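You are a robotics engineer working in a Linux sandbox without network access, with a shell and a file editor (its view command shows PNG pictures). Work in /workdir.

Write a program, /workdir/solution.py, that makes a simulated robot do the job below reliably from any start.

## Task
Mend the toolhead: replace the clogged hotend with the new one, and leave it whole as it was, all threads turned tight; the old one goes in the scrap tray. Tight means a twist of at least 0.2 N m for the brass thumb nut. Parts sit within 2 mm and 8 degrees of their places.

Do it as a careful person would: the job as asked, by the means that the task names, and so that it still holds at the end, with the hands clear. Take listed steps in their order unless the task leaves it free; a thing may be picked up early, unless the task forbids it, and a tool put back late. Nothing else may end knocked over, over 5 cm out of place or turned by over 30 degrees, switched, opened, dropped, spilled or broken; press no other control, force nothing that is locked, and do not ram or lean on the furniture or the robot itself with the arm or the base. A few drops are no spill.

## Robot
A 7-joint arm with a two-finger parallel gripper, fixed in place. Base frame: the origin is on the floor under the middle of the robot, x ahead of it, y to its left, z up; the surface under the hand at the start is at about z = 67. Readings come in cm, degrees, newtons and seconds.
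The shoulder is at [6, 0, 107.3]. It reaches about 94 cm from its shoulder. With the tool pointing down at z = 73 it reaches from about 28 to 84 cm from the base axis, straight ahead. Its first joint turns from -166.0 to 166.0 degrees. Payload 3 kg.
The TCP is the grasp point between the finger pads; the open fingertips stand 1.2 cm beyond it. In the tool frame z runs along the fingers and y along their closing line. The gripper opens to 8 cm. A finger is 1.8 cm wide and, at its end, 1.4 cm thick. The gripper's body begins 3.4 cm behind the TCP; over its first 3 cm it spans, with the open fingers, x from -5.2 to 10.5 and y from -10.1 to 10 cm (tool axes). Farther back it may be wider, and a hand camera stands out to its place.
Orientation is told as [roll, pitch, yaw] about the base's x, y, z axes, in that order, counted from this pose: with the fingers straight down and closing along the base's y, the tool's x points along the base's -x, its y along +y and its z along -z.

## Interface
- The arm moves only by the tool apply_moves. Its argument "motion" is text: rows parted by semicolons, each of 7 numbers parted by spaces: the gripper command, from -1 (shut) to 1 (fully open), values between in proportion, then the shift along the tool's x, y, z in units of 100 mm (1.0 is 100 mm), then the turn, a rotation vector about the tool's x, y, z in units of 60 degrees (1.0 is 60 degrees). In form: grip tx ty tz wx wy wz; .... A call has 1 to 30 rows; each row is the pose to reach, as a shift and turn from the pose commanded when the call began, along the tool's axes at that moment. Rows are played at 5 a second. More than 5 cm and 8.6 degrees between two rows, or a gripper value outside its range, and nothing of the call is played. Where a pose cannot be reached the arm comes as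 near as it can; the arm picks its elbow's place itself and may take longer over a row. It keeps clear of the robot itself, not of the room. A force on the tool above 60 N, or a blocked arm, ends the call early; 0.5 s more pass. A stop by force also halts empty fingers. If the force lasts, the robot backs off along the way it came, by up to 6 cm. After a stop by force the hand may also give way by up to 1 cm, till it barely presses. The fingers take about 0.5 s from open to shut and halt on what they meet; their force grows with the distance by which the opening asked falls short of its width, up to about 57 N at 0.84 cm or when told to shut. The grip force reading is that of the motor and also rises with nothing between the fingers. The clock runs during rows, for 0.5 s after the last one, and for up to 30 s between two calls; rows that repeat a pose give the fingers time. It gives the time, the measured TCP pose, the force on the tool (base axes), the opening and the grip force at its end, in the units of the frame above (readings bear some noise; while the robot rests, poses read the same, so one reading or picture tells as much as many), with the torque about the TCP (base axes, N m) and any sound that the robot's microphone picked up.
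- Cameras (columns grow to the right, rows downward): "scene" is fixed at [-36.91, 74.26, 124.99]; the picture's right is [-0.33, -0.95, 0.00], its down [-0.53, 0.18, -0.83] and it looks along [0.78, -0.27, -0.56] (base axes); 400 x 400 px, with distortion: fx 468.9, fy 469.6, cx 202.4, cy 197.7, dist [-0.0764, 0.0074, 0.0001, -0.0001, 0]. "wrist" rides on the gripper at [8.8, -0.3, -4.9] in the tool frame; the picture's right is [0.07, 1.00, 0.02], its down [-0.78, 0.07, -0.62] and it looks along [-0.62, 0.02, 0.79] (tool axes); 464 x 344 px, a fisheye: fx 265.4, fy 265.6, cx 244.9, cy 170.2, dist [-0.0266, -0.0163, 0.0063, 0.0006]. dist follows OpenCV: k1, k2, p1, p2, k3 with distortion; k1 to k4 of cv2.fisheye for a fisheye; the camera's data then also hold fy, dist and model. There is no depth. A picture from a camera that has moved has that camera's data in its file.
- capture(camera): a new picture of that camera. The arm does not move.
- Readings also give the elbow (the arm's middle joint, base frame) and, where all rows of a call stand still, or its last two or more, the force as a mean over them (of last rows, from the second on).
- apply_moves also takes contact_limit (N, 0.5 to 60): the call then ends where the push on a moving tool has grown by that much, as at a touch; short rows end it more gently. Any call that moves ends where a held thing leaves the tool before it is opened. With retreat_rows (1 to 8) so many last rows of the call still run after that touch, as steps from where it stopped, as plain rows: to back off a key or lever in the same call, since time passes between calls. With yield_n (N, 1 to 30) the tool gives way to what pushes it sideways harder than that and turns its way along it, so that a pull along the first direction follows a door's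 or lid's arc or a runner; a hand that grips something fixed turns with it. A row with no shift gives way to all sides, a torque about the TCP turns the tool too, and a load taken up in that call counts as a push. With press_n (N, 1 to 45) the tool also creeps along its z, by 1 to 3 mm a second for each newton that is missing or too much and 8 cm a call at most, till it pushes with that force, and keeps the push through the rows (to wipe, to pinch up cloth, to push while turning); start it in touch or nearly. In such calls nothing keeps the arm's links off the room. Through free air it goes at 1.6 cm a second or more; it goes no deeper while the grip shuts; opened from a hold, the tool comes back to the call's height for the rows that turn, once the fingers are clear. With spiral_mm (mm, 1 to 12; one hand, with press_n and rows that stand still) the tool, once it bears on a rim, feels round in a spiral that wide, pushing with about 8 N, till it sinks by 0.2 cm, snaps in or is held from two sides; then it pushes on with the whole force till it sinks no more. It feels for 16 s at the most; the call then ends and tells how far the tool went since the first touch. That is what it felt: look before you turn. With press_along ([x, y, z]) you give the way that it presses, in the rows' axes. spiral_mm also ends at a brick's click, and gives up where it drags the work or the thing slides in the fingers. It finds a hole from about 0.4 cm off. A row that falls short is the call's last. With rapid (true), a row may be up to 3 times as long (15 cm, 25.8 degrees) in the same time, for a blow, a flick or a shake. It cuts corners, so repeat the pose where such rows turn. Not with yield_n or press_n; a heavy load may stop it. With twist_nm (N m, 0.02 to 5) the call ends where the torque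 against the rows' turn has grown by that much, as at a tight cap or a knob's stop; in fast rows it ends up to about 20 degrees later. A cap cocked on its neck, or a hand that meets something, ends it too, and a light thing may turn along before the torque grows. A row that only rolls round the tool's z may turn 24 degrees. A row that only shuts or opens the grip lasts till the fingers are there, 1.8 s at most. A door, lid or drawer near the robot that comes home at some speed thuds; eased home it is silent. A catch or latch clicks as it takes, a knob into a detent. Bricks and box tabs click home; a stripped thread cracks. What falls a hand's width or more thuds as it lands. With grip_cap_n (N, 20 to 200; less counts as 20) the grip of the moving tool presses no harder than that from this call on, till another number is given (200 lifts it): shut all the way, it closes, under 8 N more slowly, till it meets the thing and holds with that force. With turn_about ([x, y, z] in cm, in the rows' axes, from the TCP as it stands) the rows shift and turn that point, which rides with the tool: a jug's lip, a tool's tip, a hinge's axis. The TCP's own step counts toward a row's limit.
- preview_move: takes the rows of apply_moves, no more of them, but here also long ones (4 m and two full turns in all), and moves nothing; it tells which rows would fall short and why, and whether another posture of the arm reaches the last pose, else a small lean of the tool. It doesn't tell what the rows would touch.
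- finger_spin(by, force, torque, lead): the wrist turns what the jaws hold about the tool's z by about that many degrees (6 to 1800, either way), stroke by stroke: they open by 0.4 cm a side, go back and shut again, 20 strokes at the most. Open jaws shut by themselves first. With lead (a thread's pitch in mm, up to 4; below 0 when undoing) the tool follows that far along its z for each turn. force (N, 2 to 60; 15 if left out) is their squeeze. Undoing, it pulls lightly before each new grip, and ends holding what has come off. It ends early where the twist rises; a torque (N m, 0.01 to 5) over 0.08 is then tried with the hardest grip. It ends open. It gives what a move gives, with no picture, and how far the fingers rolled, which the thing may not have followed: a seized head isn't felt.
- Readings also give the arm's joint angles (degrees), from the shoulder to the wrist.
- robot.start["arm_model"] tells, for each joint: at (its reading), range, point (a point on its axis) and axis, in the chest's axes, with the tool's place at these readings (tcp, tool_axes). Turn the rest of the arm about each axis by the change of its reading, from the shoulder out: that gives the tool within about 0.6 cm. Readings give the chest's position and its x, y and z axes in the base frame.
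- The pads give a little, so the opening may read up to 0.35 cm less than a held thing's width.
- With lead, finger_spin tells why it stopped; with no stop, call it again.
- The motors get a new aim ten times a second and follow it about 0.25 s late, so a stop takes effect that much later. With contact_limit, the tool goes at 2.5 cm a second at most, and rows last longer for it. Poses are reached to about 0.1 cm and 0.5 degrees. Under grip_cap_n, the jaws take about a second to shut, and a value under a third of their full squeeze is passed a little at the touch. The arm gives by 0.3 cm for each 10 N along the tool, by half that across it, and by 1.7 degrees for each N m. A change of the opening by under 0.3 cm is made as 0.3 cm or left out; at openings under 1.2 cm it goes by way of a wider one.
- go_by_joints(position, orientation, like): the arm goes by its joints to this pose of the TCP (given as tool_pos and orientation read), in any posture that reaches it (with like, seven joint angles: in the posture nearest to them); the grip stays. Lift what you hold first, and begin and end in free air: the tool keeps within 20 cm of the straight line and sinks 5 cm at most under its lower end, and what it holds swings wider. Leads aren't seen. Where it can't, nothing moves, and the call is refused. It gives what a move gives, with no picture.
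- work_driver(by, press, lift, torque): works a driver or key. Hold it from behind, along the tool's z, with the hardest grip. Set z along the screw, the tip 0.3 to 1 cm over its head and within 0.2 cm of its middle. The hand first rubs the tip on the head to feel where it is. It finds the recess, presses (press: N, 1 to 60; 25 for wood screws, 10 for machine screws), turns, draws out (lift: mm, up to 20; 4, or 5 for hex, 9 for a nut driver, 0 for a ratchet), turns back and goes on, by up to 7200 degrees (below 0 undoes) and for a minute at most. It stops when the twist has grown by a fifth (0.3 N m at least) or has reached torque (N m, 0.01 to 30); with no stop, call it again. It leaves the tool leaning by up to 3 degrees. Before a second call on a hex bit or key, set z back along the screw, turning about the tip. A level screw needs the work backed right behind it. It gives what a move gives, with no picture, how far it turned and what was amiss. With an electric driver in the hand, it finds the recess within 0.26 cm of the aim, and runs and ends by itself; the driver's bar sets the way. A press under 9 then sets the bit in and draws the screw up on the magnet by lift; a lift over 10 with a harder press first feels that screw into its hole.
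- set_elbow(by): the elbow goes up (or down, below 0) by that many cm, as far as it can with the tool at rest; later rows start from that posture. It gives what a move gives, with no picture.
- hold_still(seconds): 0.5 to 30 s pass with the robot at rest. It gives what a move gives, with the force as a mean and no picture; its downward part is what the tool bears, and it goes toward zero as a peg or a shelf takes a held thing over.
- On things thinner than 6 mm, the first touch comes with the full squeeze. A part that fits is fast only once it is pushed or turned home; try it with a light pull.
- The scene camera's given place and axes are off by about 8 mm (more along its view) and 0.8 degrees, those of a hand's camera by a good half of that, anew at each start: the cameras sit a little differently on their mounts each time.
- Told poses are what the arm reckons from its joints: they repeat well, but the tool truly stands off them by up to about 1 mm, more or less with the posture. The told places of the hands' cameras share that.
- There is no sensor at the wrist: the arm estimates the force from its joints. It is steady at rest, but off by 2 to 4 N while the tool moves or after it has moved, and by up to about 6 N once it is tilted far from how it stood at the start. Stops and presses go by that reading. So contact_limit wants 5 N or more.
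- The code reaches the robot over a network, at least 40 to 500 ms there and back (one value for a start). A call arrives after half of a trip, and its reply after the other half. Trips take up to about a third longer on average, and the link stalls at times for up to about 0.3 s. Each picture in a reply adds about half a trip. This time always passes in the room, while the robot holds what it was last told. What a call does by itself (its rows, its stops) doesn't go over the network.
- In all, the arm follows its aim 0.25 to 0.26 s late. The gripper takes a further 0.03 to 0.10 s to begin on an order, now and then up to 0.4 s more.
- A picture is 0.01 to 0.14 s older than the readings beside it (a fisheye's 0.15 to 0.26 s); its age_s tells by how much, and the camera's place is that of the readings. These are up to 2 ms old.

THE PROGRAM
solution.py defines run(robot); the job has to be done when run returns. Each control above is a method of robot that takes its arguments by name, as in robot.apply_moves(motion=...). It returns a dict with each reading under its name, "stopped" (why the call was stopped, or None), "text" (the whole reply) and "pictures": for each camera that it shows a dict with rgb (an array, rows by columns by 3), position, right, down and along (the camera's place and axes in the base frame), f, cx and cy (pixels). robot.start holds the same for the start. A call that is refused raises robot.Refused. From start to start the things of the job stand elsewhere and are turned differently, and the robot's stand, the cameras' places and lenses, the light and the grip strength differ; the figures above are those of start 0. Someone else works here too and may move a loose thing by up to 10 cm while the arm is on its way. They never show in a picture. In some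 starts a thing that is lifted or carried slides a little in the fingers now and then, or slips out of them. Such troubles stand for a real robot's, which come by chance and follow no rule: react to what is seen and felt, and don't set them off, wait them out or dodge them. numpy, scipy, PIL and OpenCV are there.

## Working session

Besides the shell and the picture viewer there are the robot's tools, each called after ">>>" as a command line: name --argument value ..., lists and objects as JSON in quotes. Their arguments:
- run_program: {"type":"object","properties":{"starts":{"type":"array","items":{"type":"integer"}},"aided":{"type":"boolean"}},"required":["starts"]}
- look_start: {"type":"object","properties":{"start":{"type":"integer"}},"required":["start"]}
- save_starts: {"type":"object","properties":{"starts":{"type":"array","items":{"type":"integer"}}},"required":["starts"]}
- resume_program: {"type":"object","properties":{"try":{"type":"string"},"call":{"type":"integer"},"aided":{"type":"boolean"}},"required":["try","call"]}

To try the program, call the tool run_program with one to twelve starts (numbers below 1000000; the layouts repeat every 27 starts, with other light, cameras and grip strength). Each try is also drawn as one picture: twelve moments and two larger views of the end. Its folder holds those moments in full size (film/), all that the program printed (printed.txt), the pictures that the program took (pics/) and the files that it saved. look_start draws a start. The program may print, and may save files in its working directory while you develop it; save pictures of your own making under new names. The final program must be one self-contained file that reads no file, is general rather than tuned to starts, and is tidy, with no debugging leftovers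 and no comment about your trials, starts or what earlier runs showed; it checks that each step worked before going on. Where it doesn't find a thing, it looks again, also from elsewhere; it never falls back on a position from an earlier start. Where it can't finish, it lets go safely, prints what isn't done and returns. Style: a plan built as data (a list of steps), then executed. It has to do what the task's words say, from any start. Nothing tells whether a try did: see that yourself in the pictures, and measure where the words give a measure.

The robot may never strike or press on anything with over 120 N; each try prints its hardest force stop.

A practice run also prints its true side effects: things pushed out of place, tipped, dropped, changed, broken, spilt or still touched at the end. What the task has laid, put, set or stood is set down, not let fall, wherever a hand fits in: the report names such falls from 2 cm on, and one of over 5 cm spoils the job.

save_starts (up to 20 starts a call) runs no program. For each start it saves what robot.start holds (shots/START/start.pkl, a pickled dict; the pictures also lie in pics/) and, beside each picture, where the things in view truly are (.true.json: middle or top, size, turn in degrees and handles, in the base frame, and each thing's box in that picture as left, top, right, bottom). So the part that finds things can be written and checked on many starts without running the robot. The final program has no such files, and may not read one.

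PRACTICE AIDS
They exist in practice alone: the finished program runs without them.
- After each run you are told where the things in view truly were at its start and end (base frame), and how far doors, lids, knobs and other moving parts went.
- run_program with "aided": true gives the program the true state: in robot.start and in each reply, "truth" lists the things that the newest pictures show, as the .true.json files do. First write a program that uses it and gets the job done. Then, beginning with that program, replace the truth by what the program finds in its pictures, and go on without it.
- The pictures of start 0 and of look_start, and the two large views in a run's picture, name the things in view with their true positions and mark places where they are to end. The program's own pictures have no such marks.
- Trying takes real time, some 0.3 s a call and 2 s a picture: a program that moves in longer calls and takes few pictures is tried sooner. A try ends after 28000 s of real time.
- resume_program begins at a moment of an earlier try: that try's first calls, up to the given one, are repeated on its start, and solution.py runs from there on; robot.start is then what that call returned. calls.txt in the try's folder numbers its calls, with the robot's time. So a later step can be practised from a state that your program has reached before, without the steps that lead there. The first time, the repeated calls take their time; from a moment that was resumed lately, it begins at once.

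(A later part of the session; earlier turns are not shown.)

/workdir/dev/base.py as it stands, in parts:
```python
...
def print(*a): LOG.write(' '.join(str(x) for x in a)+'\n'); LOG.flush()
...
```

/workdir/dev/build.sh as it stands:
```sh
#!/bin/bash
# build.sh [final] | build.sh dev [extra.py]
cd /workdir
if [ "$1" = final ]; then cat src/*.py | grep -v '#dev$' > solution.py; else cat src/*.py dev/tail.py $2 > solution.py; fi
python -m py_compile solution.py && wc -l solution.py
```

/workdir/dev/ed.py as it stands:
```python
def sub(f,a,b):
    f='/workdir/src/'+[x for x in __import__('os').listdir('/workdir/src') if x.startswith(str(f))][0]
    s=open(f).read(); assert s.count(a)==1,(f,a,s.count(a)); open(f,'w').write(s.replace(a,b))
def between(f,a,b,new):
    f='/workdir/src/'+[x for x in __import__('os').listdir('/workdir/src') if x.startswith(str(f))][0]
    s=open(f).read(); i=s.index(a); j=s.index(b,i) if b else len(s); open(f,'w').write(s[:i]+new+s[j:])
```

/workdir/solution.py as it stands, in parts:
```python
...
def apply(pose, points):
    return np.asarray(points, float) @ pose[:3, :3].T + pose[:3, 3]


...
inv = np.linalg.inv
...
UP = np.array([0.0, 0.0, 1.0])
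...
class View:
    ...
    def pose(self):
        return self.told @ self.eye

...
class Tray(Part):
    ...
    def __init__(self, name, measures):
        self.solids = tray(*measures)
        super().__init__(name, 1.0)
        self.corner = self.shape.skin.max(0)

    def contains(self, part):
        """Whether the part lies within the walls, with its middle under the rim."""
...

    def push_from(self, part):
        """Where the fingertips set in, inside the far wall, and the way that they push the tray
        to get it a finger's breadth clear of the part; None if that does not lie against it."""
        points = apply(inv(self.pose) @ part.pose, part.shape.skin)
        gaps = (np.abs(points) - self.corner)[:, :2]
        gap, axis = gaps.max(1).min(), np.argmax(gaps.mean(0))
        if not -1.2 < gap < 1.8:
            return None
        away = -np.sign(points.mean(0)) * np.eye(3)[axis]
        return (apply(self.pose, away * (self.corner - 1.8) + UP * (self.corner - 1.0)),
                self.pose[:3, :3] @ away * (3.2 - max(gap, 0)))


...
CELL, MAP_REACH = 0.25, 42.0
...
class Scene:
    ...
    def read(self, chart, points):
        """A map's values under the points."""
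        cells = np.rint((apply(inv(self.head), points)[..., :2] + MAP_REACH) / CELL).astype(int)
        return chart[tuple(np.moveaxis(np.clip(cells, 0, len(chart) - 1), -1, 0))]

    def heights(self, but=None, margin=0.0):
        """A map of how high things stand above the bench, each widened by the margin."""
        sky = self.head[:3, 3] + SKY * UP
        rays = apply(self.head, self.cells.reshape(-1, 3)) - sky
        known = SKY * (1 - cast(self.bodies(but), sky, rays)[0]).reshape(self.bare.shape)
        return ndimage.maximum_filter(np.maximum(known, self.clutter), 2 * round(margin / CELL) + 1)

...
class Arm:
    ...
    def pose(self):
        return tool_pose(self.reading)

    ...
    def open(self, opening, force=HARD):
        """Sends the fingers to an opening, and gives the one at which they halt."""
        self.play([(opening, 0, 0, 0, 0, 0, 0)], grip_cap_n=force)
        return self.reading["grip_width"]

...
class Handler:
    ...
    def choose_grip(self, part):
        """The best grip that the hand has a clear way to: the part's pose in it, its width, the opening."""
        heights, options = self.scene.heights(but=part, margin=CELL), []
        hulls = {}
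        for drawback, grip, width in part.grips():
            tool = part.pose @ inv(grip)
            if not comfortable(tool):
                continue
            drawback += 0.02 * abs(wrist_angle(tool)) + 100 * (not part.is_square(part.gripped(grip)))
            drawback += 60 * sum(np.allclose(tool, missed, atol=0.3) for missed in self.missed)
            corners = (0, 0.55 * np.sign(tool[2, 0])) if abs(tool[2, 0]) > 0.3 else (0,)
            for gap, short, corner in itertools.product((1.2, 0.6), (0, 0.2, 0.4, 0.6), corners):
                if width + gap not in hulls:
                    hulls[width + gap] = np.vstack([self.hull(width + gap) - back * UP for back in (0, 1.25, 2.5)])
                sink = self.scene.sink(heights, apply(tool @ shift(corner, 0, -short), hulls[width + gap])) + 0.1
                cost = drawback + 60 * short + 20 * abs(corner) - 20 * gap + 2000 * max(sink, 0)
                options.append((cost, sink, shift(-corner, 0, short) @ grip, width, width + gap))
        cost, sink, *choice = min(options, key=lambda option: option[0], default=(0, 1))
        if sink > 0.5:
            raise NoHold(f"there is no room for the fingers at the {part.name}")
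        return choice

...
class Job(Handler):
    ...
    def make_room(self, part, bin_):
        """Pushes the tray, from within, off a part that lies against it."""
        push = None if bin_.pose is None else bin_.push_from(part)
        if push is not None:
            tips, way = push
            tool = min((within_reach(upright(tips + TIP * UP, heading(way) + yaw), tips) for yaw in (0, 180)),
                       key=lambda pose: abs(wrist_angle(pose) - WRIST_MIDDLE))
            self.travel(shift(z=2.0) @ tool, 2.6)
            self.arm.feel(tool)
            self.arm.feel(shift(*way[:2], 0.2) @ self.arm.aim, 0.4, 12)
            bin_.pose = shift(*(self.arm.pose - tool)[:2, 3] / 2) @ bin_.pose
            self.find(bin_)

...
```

>>> run_program --starts '[206,207,210,212,214,215,216,217,218,219,220,222]' --aided true

```text
start 206: the program ran to its end; ended at 1122 s after 626 calls; force stops 0; side effects: none; picture: runs/039_start206/film.png
truly, at the start (base frame, cm): new hotend middle [25.4, 66.1, 79.4], turned -47.0 degrees; fan shroud middle [17.2, 58.8, 82.8], turned -46.0 degrees; brass thumb nut middle [13.7, 62.4, 83.5], turned -46.0 degrees; brass thumb nut middle [20.8, 55.2, 83.6], turned 59.0 degrees; clogged hotend middle [17.2, 58.7, 80.8], turned -46.0 degrees; scrap tray top [2.8, 71.0, 78.6], turned -64.0 degrees
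truly, at the end (base frame, cm): new hotend middle [17.2, 58.8, 80.8], turned -45.0 degrees; fan shroud middle [17.2, 58.9, 82.8], turned -46.0 degrees; brass thumb nut middle [13.7, 62.4, 83.5], turned -83.0 degrees; brass thumb nut middle [20.8, 55.2, 83.5], turned -39.0 degrees; clogged hotend middle [0.9, 75.2, 79.8], turned -49.0 degrees; scrap tray top [0.8, 75.4, 78.7], turned -64.0 degrees; scrap tray middle [0.8, 75.4, 79.7], turned -64.0 degrees; toolhead leaflet middle [28.3, 86.0, 93.5], turned -43.0 degrees; levelling wheel middle [0.1, 85.8, 79.1], turned 7.0 degrees; levelling wheel middle [-7.6, 80.8, 79.1], turned -92.0 degrees; levelling wheel middle [-13.2, 88.3, 79.1], turned -20.0 degrees; linear bearing middle [-22.9, 77.0, 79.4], turned -81.0 degrees
set the right nut aside: the arm has not got where it was sent
set the left nut aside: the arm has not got where it was sent
The right nut is tightened to about 0.54 N m.
start the left nut: the left nut has slipped out of the fingers
start the left nut: the fingers have not got hold of the left nut
start the left nut: the left nut has slipped out of the fingers
start the left nut: the left nut has slipped out of the fingers
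start the left nut: there is no room for the fingers at the left nut
start the left nut: the left nut has slipped out of the fingers
The left nut is tightened to about 0.53 N m.
The toolhead is mended.

start 207: the program ran to its end; ended at 873 s after 505 calls; force stops 0; side effects: none; picture: runs/039_start207/film.png
truly, at the start (base frame, cm): new hotend middle [36.4, 70.9, 70.6], turned -94.0 degrees; fan shroud middle [26.2, 66.3, 74.0], turned -45.0 degrees; brass thumb nut middle [22.6, 69.8, 74.8], turned -13.0 degrees; brass thumb nut middle [29.7, 62.8, 74.8], turned -73.0 degrees; clogged hotend middle [26.1, 66.3, 72.0], turned -45.0 degrees; scrap tray top [15.9, 78.5, 69.9], turned -44.0 degrees
truly, at the end (base frame, cm): new hotend middle [26.1, 66.2, 72.0], turned -45.0 degrees; fan shroud middle [26.2, 66.4, 74.0], turned -45.0 degrees; brass thumb nut middle [22.6, 69.8, 74.7], turned -7.0 degrees; brass thumb nut middle [29.7, 62.8, 74.7], turned -100.0 degrees; clogged hotend middle [14.5, 80.4, 71.0], turned 129.0 degrees; scrap tray top [15.9, 78.5, 69.9], turned -44.0 degrees; scrap tray middle [15.9, 78.5, 70.9], turned -44.0 degrees; levelling wheel middle [5.7, 86.6, 70.3], turned -51.0 degrees; levelling wheel middle [11.5, 93.1, 70.3], turned -62.0 degrees; toolhead leaflet middle [43.0, 90.8, 81.6], turned -47.0 degrees; linear bearing middle [-7.0, 78.1, 70.6], turned -89.0 degrees; linear bearing middle [-7.1, 85.3, 70.6], turned -89.0 degrees; bearing rest middle [-9.2, 81.7, 69.8], turned -89.0 degrees; linear bearing middle [-11.3, 78.0, 70.6], turned -89.0 degrees; levelling wheel middle [-3.3, 95.4, 70.3], turned -48.0 degrees; linear bearing middle [-11.4, 85.2, 70.6], turned -89.0 degrees
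set the right nut aside: the arm has not got where it was sent
take off the shroud: the shroud has slipped out of the fingers
put the clogged hotend in the scrap tray: the clogged hotend has slipped out of the fingers
start the right nut: the right nut has slipped out of the fingers
start the right nut: the right nut has slipped out of the fingers
start the right nut: the right nut has slipped out of the fingers
The right nut is tightened to about 0.71 N m.
The left nut is tightened to about 0.60 N m.
The toolhead is mended.

start 210: the program ran to its end; ended at 993 s after 530 calls; force stops 0; side effects: none; picture: runs/039_start210/film.png
truly, at the start (base frame, cm): new hotend middle [24.3, 55.1, 68.1], turned -40.0 degrees; fan shroud middle [20.4, 69.7, 71.5], turned -46.0 degrees; brass thumb nut middle [16.9, 73.3, 72.2], turned -46.0 degrees; brass thumb nut middle [24.0, 66.0, 72.3], turned -163.0 degrees; clogged hotend middle [20.4, 69.6, 69.5], turned -46.0 degrees; scrap tray top [3.9, 75.3, 67.3], turned 136.0 degrees
truly, at the end (base frame, cm): new hotend middle [20.3, 69.6, 69.5], turned -46.0 degrees; fan shroud middle [20.4, 69.7, 71.5], turned -46.0 degrees; brass thumb nut middle [16.9, 73.3, 72.2], turned -89.0 degrees; brass thumb nut middle [24.0, 66.0, 72.2], turned -35.0 degrees; clogged hotend middle [3.1, 75.6, 68.5], turned 140.0 degrees; scrap tray top [3.1, 75.8, 67.3], turned 140.0 degrees; scrap tray middle [3.1, 75.8, 68.3], turned 140.0 degrees; toolhead leaflet middle [31.5, 87.0, 79.2], turned -35.0 degrees; linear bearing middle [-7.2, 81.0, 68.0], turned -74.0 degrees; linear bearing middle [-11.3, 79.9, 68.0], turned -74.0 degrees; levelling wheel middle [5.4, 98.0, 67.7], turned -36.0 degrees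; bearing rest middle [-10.3, 84.0, 67.3], turned -74.0 degrees; linear bearing middle [-9.2, 88.2, 68.0], turned -74.0 degrees; levelling wheel middle [-1.9, 96.9, 67.7], turned 1.0 degrees; linear bearing middle [-13.3, 87.0, 68.0], turned -74.0 degrees; levelling wheel middle [-9.2, 96.6, 67.7], turned -58.0 degrees
set the right nut aside: the arm has not got where it was sent
set the right nut aside: the arm has not got where it was sent
take off the shroud: the shroud has slipped out of the fingers
take off the shroud: the shroud has slipped out of the fingers
put the clogged hotend in the scrap tray: the clogged hotend has slipped out of the fingers
put the clogged hotend in the scrap tray: the clogged hotend has slipped out of the fingers
The right nut is tightened to about 0.53 N m.
start the left nut: the left nut is no longer where it was
The left nut is tightened to about 0.60 N m.
The toolhead is mended.

start 212: the program ran to its end; ended at 1131 s after 689 calls; force stops 0; side effects: none; picture: runs/039_start212/film.png
truly, at the start (base frame, cm): new hotend middle [34.0, 43.5, 65.5], turned 156.0 degrees; fan shroud middle [24.5, 54.8, 68.5], turned -48.0 degrees; brass thumb nut middle [21.6, 58.1, 69.3], turned -37.0 degrees; brass thumb nut middle [27.5, 51.5, 69.2], turned 66.0 degrees; clogged hotend middle [24.5, 54.8, 66.7], turned -48.0 degrees; scrap tray top [12.6, 69.1, 64.8], turned -42.0 degrees; scrap tray middle [12.6, 69.1, 65.7], turned -42.0 degrees; linear bearing middle [-9.3, 74.1, 65.5], turned -1.0 degrees
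truly, at the end (base frame, cm): new hotend middle [24.5, 54.8, 66.7], turned -48.0 degrees; fan shroud middle [24.6, 54.8, 68.5], turned -49.0 degrees; brass thumb nut middle [21.6, 58.1, 69.1], turned -35.0 degrees; brass thumb nut middle [27.5, 51.5, 69.1], turned 89.0 degrees; clogged hotend middle [12.8, 69.1, 65.8], turned -50.0 degrees; scrap tray top [12.6, 69.1, 64.8], turned -42.0 degrees; scrap tray middle [12.6, 69.1, 65.7], turned -42.0 degrees; toolhead leaflet middle [36.3, 79.7, 76.6], turned -66.0 degrees; levelling wheel middle [1.3, 76.7, 65.2], turned -94.0 degrees; levelling wheel middle [10.6, 86.5, 65.2], turned -40.0 degrees; linear bearing middle [-9.3, 74.1, 65.5], turned -1.0 degrees; levelling wheel middle [-3.9, 83.9, 65.2], turned -44.0 degrees; linear bearing middle [-9.2, 78.5, 65.5], turned -1.0 degrees; levelling wheel middle [5.2, 90.9, 65.2], turned -71.0 degrees; bearing rest middle [-13.0, 76.3, 64.8], turned -1.0 degrees; linear bearing middle [-16.9, 74.2, 65.5], turned -1.0 degrees
take off the shroud: the shroud has slipped out of the fingers
start the right nut: the right nut has slipped out of the fingers
start the right nut: something is in the way under the right nut
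start the right nut: the arm has not got where it was sent
start the right nut: the fingers have not got hold of the right nut
The right nut is tightened to about 0.32 N m.
start the left nut: the left nut has slipped out of the fingers
start the left nut: the left nut has slipped out of the fingers
The left nut is tightened to about 0.43 N m.
The toolhead is mended.

start 214: the program ran to its end; ended at 1010 s after 544 calls; force stops 0; side effects: none; picture: runs/039_start214/film.png
truly, at the start (base frame, cm): new hotend middle [18.5, 42.9, 67.7], turned -75.0 degrees; fan shroud middle [16.1, 64.3, 70.7], turned -39.0 degrees; brass thumb nut middle [12.7, 67.1, 71.2], turned -39.0 degrees; brass thumb nut middle [19.5, 61.6, 71.2], turned -39.0 degrees; clogged hotend middle [16.1, 64.3, 68.9], turned -39.0 degrees; scrap tray top [4.6, 74.2, 67.1], turned -39.0 degrees; scrap tray middle [4.6, 74.2, 68.0], turned -39.0 degrees; toolhead leaflet middle [28.7, 82.4, 79.2], turned -38.0 degrees
truly, at the end (base frame, cm): new hotend middle [16.0, 64.2, 68.9], turned -39.0 degrees; fan shroud middle [16.1, 64.3, 70.7], turned -39.0 degrees; brass thumb nut middle [12.7, 67.1, 71.2], turned 22.0 degrees; brass thumb nut middle [19.5, 61.6, 71.2], turned -45.0 degrees; clogged hotend middle [4.5, 74.1, 68.0], turned -40.0 degrees; scrap tray top [4.6, 74.4, 67.1], turned -39.0 degrees; scrap tray middle [4.6, 74.4, 68.0], turned -39.0 degrees; toolhead leaflet middle [28.7, 82.4, 79.2], turned -38.0 degrees; levelling wheel middle [-3.4, 83.5, 67.5], turned 9.0 degrees; linear bearing middle [-15.8, 75.9, 67.8], turned -26.0 degrees; linear bearing middle [-17.5, 72.4, 67.8], turned -26.0 degrees; levelling wheel middle [-13.3, 85.1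, 67.5], turned -91.0 degrees; bearing rest middle [-19.9, 75.7, 67.0], turned -26.0 degrees; levelling wheel middle [-2.4, 96.1, 67.5], turned -77.0 degrees; linear bearing middle [-22.3, 79.1, 67.8], turned -26.0 degrees; linear bearing middle [-24.0, 75.5, 67.8], turned -26.0 degrees
set the right nut aside: the right nut has slipped out of the fingers
set the left nut aside: the left nut has slipped out of the fingers
start the right nut: the right nut has slipped out of the fingers
start the right nut: the right nut has slipped out of the fingers
The right nut is tightened to about 0.66 N m.
start the left nut: the left nut has slipped out of the fingers
start the left nut: the left nut has slipped out of the fingers
The left nut is tightened to about 0.63 N m.
The toolhead is mended.

start 215: the program ran to its end; ended at 1255 s after 642 calls; force stops 0; side effects: none; picture: runs/039_start215/film.png
truly, at the start (base frame, cm): new hotend middle [45.2, 51.4, 78.1], turned 34.0 degrees; fan shroud middle [33.1, 64.9, 81.7], turned -50.0 degrees; brass thumb nut middle [29.7, 69.0, 82.5], turned -144.0 degrees; brass thumb nut middle [36.4, 60.9, 82.4], turned 55.0 degrees; clogged hotend middle [33.0, 64.9, 79.6], turned -50.0 degrees; scrap tray top [22.8, 80.0, 77.3], turned -63.0 degrees
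truly, at the end (base frame, cm): new hotend middle [33.0, 64.9, 79.6], turned -50.0 degrees; fan shroud middle [33.1, 65.0, 81.7], turned -50.0 degrees; brass thumb nut middle [29.7, 69.0, 82.4], turned -53.0 degrees; brass thumb nut middle [36.4, 60.9, 82.4], turned -139.0 degrees; clogged hotend middle [22.8, 80.0, 78.5], turned -52.0 degrees; scrap tray top [22.8, 80.0, 77.3], turned -63.0 degrees; scrap tray middle [22.8, 80.0, 78.3], turned -63.0 degrees; toolhead leaflet middle [52.4, 80.1, 91.2], turned -57.0 degrees; levelling wheel middle [14.6, 88.1, 77.7], turned -82.0 degrees; linear bearing middle [3.0, 80.2, 78.0], turned -26.0 degrees; linear bearing middle [5.2, 84.7, 78.0], turned -26.0 degrees; levelling wheel middle [18.8, 96.6, 77.7], turned -49.0 degrees; bearing rest middle [0.3, 84.4, 77.3], turned -26.0 degrees; levelling wheel middle [10.7, 98.6, 77.7], turned -61.0 degrees; linear bearing middle [-4.7, 84.0, 78.0], turned -26.0 degrees; linear bearing middle [-2.5, 88.5, 78.0], turned -26.0 degrees
set the right nut aside: the arm has not got where it was sent
set the right nut aside: the arm has not got where it was sent
set the left nut aside: the arm has not got where it was sent
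take off the shroud: the shroud has slipped out of the fingers
fit the new hotend: the new hotend has slipped out of the fingers
start the right nut: the right nut has slipped out of the fingers
The right nut is tightened to about 0.40 N m.
The left nut is tightened to about 0.48 N m.
The toolhead is mended.

start 216: the program ran to its end; ended at 1261 s after 657 calls; force stops 0; side effects: none; picture: runs/039_start216/film.png
truly, at the start (base frame, cm): new hotend middle [43.4, 47.6, 68.0], turned 121.0 degrees; fan shroud middle [28.5, 55.4, 71.0], turned -51.0 degrees; brass thumb nut middle [25.7, 58.7, 71.6], turned -51.0 degrees; brass thumb nut middle [31.2, 52.0, 71.6], turned -38.0 degrees; clogged hotend middle [28.4, 55.3, 69.2], turned -51.0 degrees; scrap tray top [18.1, 67.2, 67.4], turned -33.0 degrees; red t-shirt middle [62.3, 16.9, 67.3], its own corners (two of the hem, then the upper outer ends) [[56.4, -6.0, 67.2], [38.7, 15.6, 67.3], [56.0, 39.4, 67.3], [83.1, 6.2, 67.3]], the middle of its top edge [75.3, 27.5, 67.2], 100% lying open
truly, at the end (base frame, cm): new hotend middle [28.4, 55.3, 69.2], turned -51.0 degrees; fan shroud middle [28.5, 55.4, 71.0], turned -51.0 degrees; brass thumb nut middle [25.7, 58.7, 71.6], turned -88.0 degrees; brass thumb nut middle [31.2, 52.0, 71.6], turned 135.0 degrees; clogged hotend middle [16.9, 68.1, 68.4], turned -50.0 degrees; scrap tray top [16.9, 68.2, 67.4], turned -46.0 degrees; scrap tray middle [16.9, 68.2, 68.4], turned -46.0 degrees; levelling wheel middle [11.6, 76.5, 67.9], turned -19.0 degrees; toolhead leaflet middle [50.5, 68.0, 80.1], turned -54.0 degrees; linear bearing middle [1.0, 70.8, 68.1], turned -6.0 degrees; linear bearing middle [1.4, 75.0, 68.1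], turned -6.0 degrees; levelling wheel middle [15.5, 85.7, 67.9], turned -97.0 degrees; levelling wheel middle [3.4, 80.8, 67.9], turned -27.0 degrees; bearing rest middle [-2.5, 73.3, 67.4], turned -6.0 degrees; linear bearing middle [-6.3, 71.6, 68.1], turned -6.0 degrees; linear bearing middle [-5.9, 75.8, 68.1], turned -6.0 degrees
set the right nut aside: the right nut has slipped out of the fingers
set the left nut aside: the left nut has slipped out of the fingers
set the left nut aside: the left nut has slipped out of the fingers
set the left nut aside: the left nut has slipped out of the fingers
set the left nut aside: the left nut has slipped out of the fingers
set the left nut aside: the left nut has slipped out of the fingers
The right nut is tightened to about 0.51 N m.
The left nut is tightened to about 0.53 N m.
The toolhead is mended.

start 217: the program ran to its end; ended at 981 s after 563 calls; force stops 0; side effects: none; picture: runs/039_start217/film.png
truly, at the start (base frame, cm): new hotend middle [11.9, 51.4, 69.1], turned -130.0 degrees; fan shroud middle [25.8, 59.7, 72.5], turned -47.0 degrees; brass thumb nut middle [22.5, 63.2, 73.1], turned -47.0 degrees; brass thumb nut middle [29.1, 56.1, 73.1], turned 71.0 degrees; clogged hotend middle [25.8, 59.6, 70.5], turned -47.0 degrees; scrap tray top [13.7, 69.7, 68.4], turned -48.0 degrees; linear bearing middle [-12.1, 74.1, 69.2], turned -2.0 degrees; linear bearing middle [-4.3, 73.8, 69.2], turned -2.0 degrees
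truly, at the end (base frame, cm): new hotend middle [25.7, 59.6, 70.5], turned -47.0 degrees; fan shroud middle [25.8, 59.7, 72.5], turned -47.0 degrees; brass thumb nut middle [22.5, 63.2, 73.1], turned -72.0 degrees; brass thumb nut middle [29.1, 56.1, 73.1], turned 178.0 degrees; clogged hotend middle [13.6, 69.6, 69.5], turned -51.0 degrees; scrap tray top [13.5, 69.8, 68.4], turned -50.0 degrees; scrap tray middle [13.5, 69.8, 69.4], turned -50.0 degrees; toolhead leaflet middle [42.2, 74.2, 81.5], turned -54.0 degrees; levelling wheel middle [5.2, 77.4, 68.8], turned -27.0 degrees; levelling wheel middle [11.5, 83.7, 68.8], turned -65.0 degrees; linear bearing middle [-4.3, 73.8, 69.2], turned -2.0 degrees; linear bearing middle [-4.1, 78.2, 69.2], turned -2.0 degrees; levelling wheel middle [1.0, 84.9, 68.8], turned 8.0 degrees; bearing rest middle [-8.1, 76.2, 68.4], turned -2.0 degrees; linear bearing middle [-12.1, 74.1, 69.2], turned -2.0 degrees; linear bearing middle [-11.9, 78.5, 69.2], turned -2.0 degrees
set the right nut aside: the arm has not got where it was sent
set the left nut aside: the arm has not got where it was sent
put the shroud back: the shroud has slipped out of the fingers
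start the right nut: the right nut has slipped out of the fingers
The right nut is tightened to about 0.62 N m.
start the left nut: the left nut has slipped out of the fingers
start the left nut: the left nut has slipped out of the fingers
The left nut is tightened to about 0.52 N m.
The toolhead is mended.

start 218: the program ran to its end; ended at 959 s after 499 calls; force stops 0; side effects: none; picture: runs/039_start218/film.png
truly, at the start (base frame, cm): new hotend middle [29.7, 66.5, 68.3], turned -89.0 degrees; fan shroud middle [19.1, 72.9, 71.6], turned -43.0 degrees; brass thumb nut middle [15.6, 76.1, 72.2], turned 177.0 degrees; brass thumb nut middle [22.5, 69.6, 72.2], turned 91.0 degrees; clogged hotend middle [19.0, 72.8, 69.7], turned -43.0 degrees; scrap tray top [8.7, 83.3, 67.6], turned -40.0 degrees; red t-shirt middle [57.6, 39.4, 67.5], its own corners (two of the hem, then the upper outer ends) [[54.8, 15.1, 67.4], [33.6, 34.9, 67.5], [48.1, 61.6, 67.6], [80.5, 31.4, 67.6]], the middle of its top edge [69.5, 52.0, 67.4], 100% lying open
truly, at the end (base frame, cm): new hotend middle [19.0, 72.8, 69.7], turned -43.0 degrees; fan shroud middle [19.1, 72.9, 71.6], turned -43.0 degrees; brass thumb nut middle [15.6, 76.1, 72.2], turned -6.0 degrees; brass thumb nut middle [22.5, 69.6, 72.2], turned 63.0 degrees; clogged hotend middle [8.9, 84.1, 68.7], turned -8.0 degrees; scrap tray top [8.8, 83.3, 67.6], turned -40.0 degrees; scrap tray middle [8.8, 83.3, 68.6], turned -40.0 degrees; levelling wheel middle [0.7, 90.1, 68.1], turned -86.0 degrees; toolhead leaflet middle [44.6, 85.3, 80.0], turned -42.0 degrees; linear bearing middle [-13.3, 84.4, 68.4], turned -8.0 degrees; linear bearing middle [-12.6, 89.1, 68.4],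 turned -8.0 degrees; levelling wheel middle [-1.1, 101.0, 68.1], turned -40.0 degrees; levelling wheel middle [-10.4, 97.9, 68.1], turned -40.0 degrees; bearing rest middle [-16.9, 87.3, 67.6], turned -8.0 degrees; levelling wheel middle [1.2, 107.7, 68.1], turned -64.0 degrees; linear bearing middle [-21.1, 85.6, 68.4], turned -8.0 degrees
set the right nut aside: the arm has not got where it was sent
set the left nut aside: the arm has not got where it was sent
set the left nut aside: the arm has not got where it was sent
start the right nut: the right nut has slipped out of the fingers
start the right nut: the right nut has slipped out of the fingers
start the right nut: the right nut has slipped out of the fingers
The right nut is tightened to about 0.61 N m.
The left nut is tightened to about 0.62 N m.
The toolhead is mended.

start 219: the program ran to its end; ended at 1119 s after 636 calls; force stops 0; side effects: none; picture: runs/039_start219/film.png
truly, at the start (base frame, cm): new hotend middle [5.3, 55.1, 74.3], turned -72.0 degrees; fan shroud middle [17.9, 67.4, 77.9], turned -42.0 degrees; brass thumb nut middle [14.0, 70.9, 78.7], turned 139.0 degrees; brass thumb nut middle [21.8, 63.9, 78.8], turned -3.0 degrees; clogged hotend middle [17.9, 67.3, 75.8], turned -42.0 degrees; scrap tray top [4.0, 78.1, 73.5], turned -41.0 degrees
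truly, at the end (base frame, cm): new hotend middle [17.8, 67.3, 75.8], turned -42.0 degrees; fan shroud middle [17.9, 67.4, 77.9], turned -42.0 degrees; brass thumb nut middle [14.0, 70.9, 78.6], turned -35.0 degrees; brass thumb nut middle [21.8, 63.9, 78.6], turned -28.0 degrees; clogged hotend middle [3.9, 78.1, 74.7], turned -40.0 degrees; scrap tray top [4.0, 78.2, 73.5], turned -42.0 degrees; scrap tray middle [4.0, 78.2, 74.5], turned -42.0 degrees; toolhead leaflet middle [27.7, 97.9, 86.3], turned -40.0 degrees; linear bearing middle [-14.3, 82.5, 74.3], turned -40.0 degrees; levelling wheel middle [-9.6, 89.9, 74.0], turned -67.0 degrees; linear bearing middle [-17.4, 78.7, 74.3], turned -40.0 degrees; bearing rest middle [-19.1, 83.3, 73.5], turned -40.0 degrees; levelling wheel middle [-8.1, 100.3, 74.0], turned -46.0 degrees; linear bearing middle [-20.8, 87.8, 74.3], turned -40.0 degrees; linear bearing middle [-23.9, 84.1, 74.3], turned -40.0 degrees
set the left nut aside: the arm has not got where it was sent
fit the new hotend: the new hotend is no longer where it was
start the right nut: the right nut has slipped out of the fingers
The right nut is tightened to about 0.39 N m.
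start the left nut: the left nut has slipped out of the fingers
start the left nut: the left nut has slipped out of the fingers
start the left nut: the left nut has slipped out of the fingers
The left nut is tightened to about 0.41 N m.
The toolhead is mended.

start 220: the program ran to its end; ended at 1373 s after 792 calls; force stops 0; side effects: none; picture: runs/039_start220/film.png
truly, at the start (base frame, cm): new hotend middle [26.3, 76.5, 71.1], turned 75.0 degrees; fan shroud middle [21.6, 70.5, 74.3], turned -41.0 degrees; brass thumb nut middle [18.0, 73.7, 75.0], turned 125.0 degrees; brass thumb nut middle [25.2, 67.4, 75.1], turned 125.0 degrees; clogged hotend middle [21.6, 70.5, 72.4], turned -41.0 degrees; scrap tray top [11.3, 79.5, 70.4], turned -42.0 degrees; scrap tray middle [11.3, 79.5, 71.3], turned -42.0 degrees
truly, at the end (base frame, cm): new hotend middle [21.6, 70.4, 72.4], turned -42.0 degrees; fan shroud middle [21.7, 70.6, 74.3], turned -41.0 degrees; brass thumb nut middle [8.3, 69.2, 70.9], turned 41.0 degrees; clogged hotend middle [9.5, 81.8, 71.4], turned -43.0 degrees; scrap tray top [11.3, 79.5, 70.4], turned -42.0 degrees; scrap tray middle [11.3, 79.5, 71.3], turned -42.0 degrees; linear bearing middle [-7.3, 85.5, 71.1], turned -60.0 degrees; levelling wheel middle [-1.3, 90.2, 70.8], turned -64.0 degrees; linear bearing middle [-11.3, 83.2, 71.1], turned -60.0 degrees; bearing rest middle [-11.4, 87.9, 70.3], turned -60.0 degrees; linear bearing middle [-11.4, 92.5, 71.1], turned -60.0 degrees; levelling wheel middle [-5.0, 97.4, 70.8], turned -79.0 degrees; toolhead leaflet middle [41.6, 88.7, 83.0], turned -59.0 degrees; linear bearing middle [-15.4, 90.2, 71.1], turned -60.0 degrees; levelling wheel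 middle [4.0, 102.0, 70.8], turned -55.0 degrees
put the clogged hotend in the scrap tray: the clogged hotend has slipped out of the fingers
fit the new hotend: the new hotend has slipped out of the fingers
start the right nut: the right nut has slipped out of the fingers
start the right nut: the right nut has slipped out of the fingers
start the right nut: the right nut has slipped out of the fingers
start the right nut: the right nut is no longer where it was
start the right nut: the right nut is no longer where it was
start the right nut: the right nut is no longer where it was
start the right nut: the right nut is no longer where it was
start the right nut: the right nut is no longer where it was
start the right nut: the right nut is no longer where it was
start the right nut: the right nut has slipped out of the fingers
start the right nut: the right nut is nowhere to be seen
start the right nut: the right nut is nowhere to be seen
start the right nut: the right nut is nowhere to be seen
start the right nut: the right nut is nowhere to be seen
start the right nut: the right nut is nowhere to be seen
Not done: start the right nut; tighten the right nut; start the left nut; tighten the left nut; check the finished toolhead

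start 222: the program ran to its end; ended at 940 s after 430 calls; force stops 0; side effects: none; picture: runs/039_start222/film.png
truly, at the start (base frame, cm): new hotend middle [43.4, 44.6, 68.2], turned 3.0 degrees; fan shroud middle [19.9, 56.2, 71.3], turned -50.0 degrees; brass thumb nut middle [17.0, 59.7, 71.9], turned -21.0 degrees; brass thumb nut middle [22.8, 52.8, 71.8], turned -50.0 degrees; clogged hotend middle [19.9, 56.2, 69.4], turned -50.0 degrees; scrap tray top [8.0, 68.2, 67.5], turned -32.0 degrees; linear bearing middle [-14.9, 68.1, 68.2], turned -81.0 degrees; linear bearing middle [-10.7, 68.7, 68.2], turned -81.0 degrees; bearing rest middle [-13.3, 72.1, 67.5], turned -81.0 degrees
truly, at the end (base frame, cm): new hotend middle [19.9, 56.2, 69.4], turned -51.0 degrees; fan shroud middle [19.9, 56.3, 71.3], turned -51.0 degrees; brass thumb nut middle [17.0, 59.7, 71.8], turned 65.0 degrees; brass thumb nut middle [22.8, 52.8, 71.8], turned -83.0 degrees; clogged hotend middle [8.0, 68.3, 68.5], turned -50.0 degrees; scrap tray top [8.0, 68.2, 67.5], turned -32.0 degrees; scrap tray middle [8.0, 68.2, 68.4], turned -32.0 degrees; levelling wheel middle [6.5, 81.6, 68.0], turned -65.0 degrees; levelling wheel middle [-0.3, 77.7, 68.0], turned -48.0 degrees; linear bearing middle [-10.7, 68.7, 68.2], turned -81.0 degrees; toolhead leaflet middle [41.3, 79.1, 80.5], turned -36.0 degrees; levelling wheel middle [-4.2, 83.3, 68.0], turned -25.0 degrees; levelling wheel middle [1.5, 86.9, 68.0], turned -84.0 degrees; linear bearing middle [-14.9, 68.1, 68.2], turned -81.0 degrees; bearing rest middle [-13.3, 72.1, 67.5], turned -81.0 degrees; linear bearing middle [-11.8, 76.1, 68.2], turned -81.0 degrees
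put the shroud back: the shroud has slipped out of the fingers
The right nut is tightened to about 0.61 N m.
start the left nut: the left nut has slipped out of the fingers
The left nut is tightened to about 0.58 N m.
The toolhead is mended.
```

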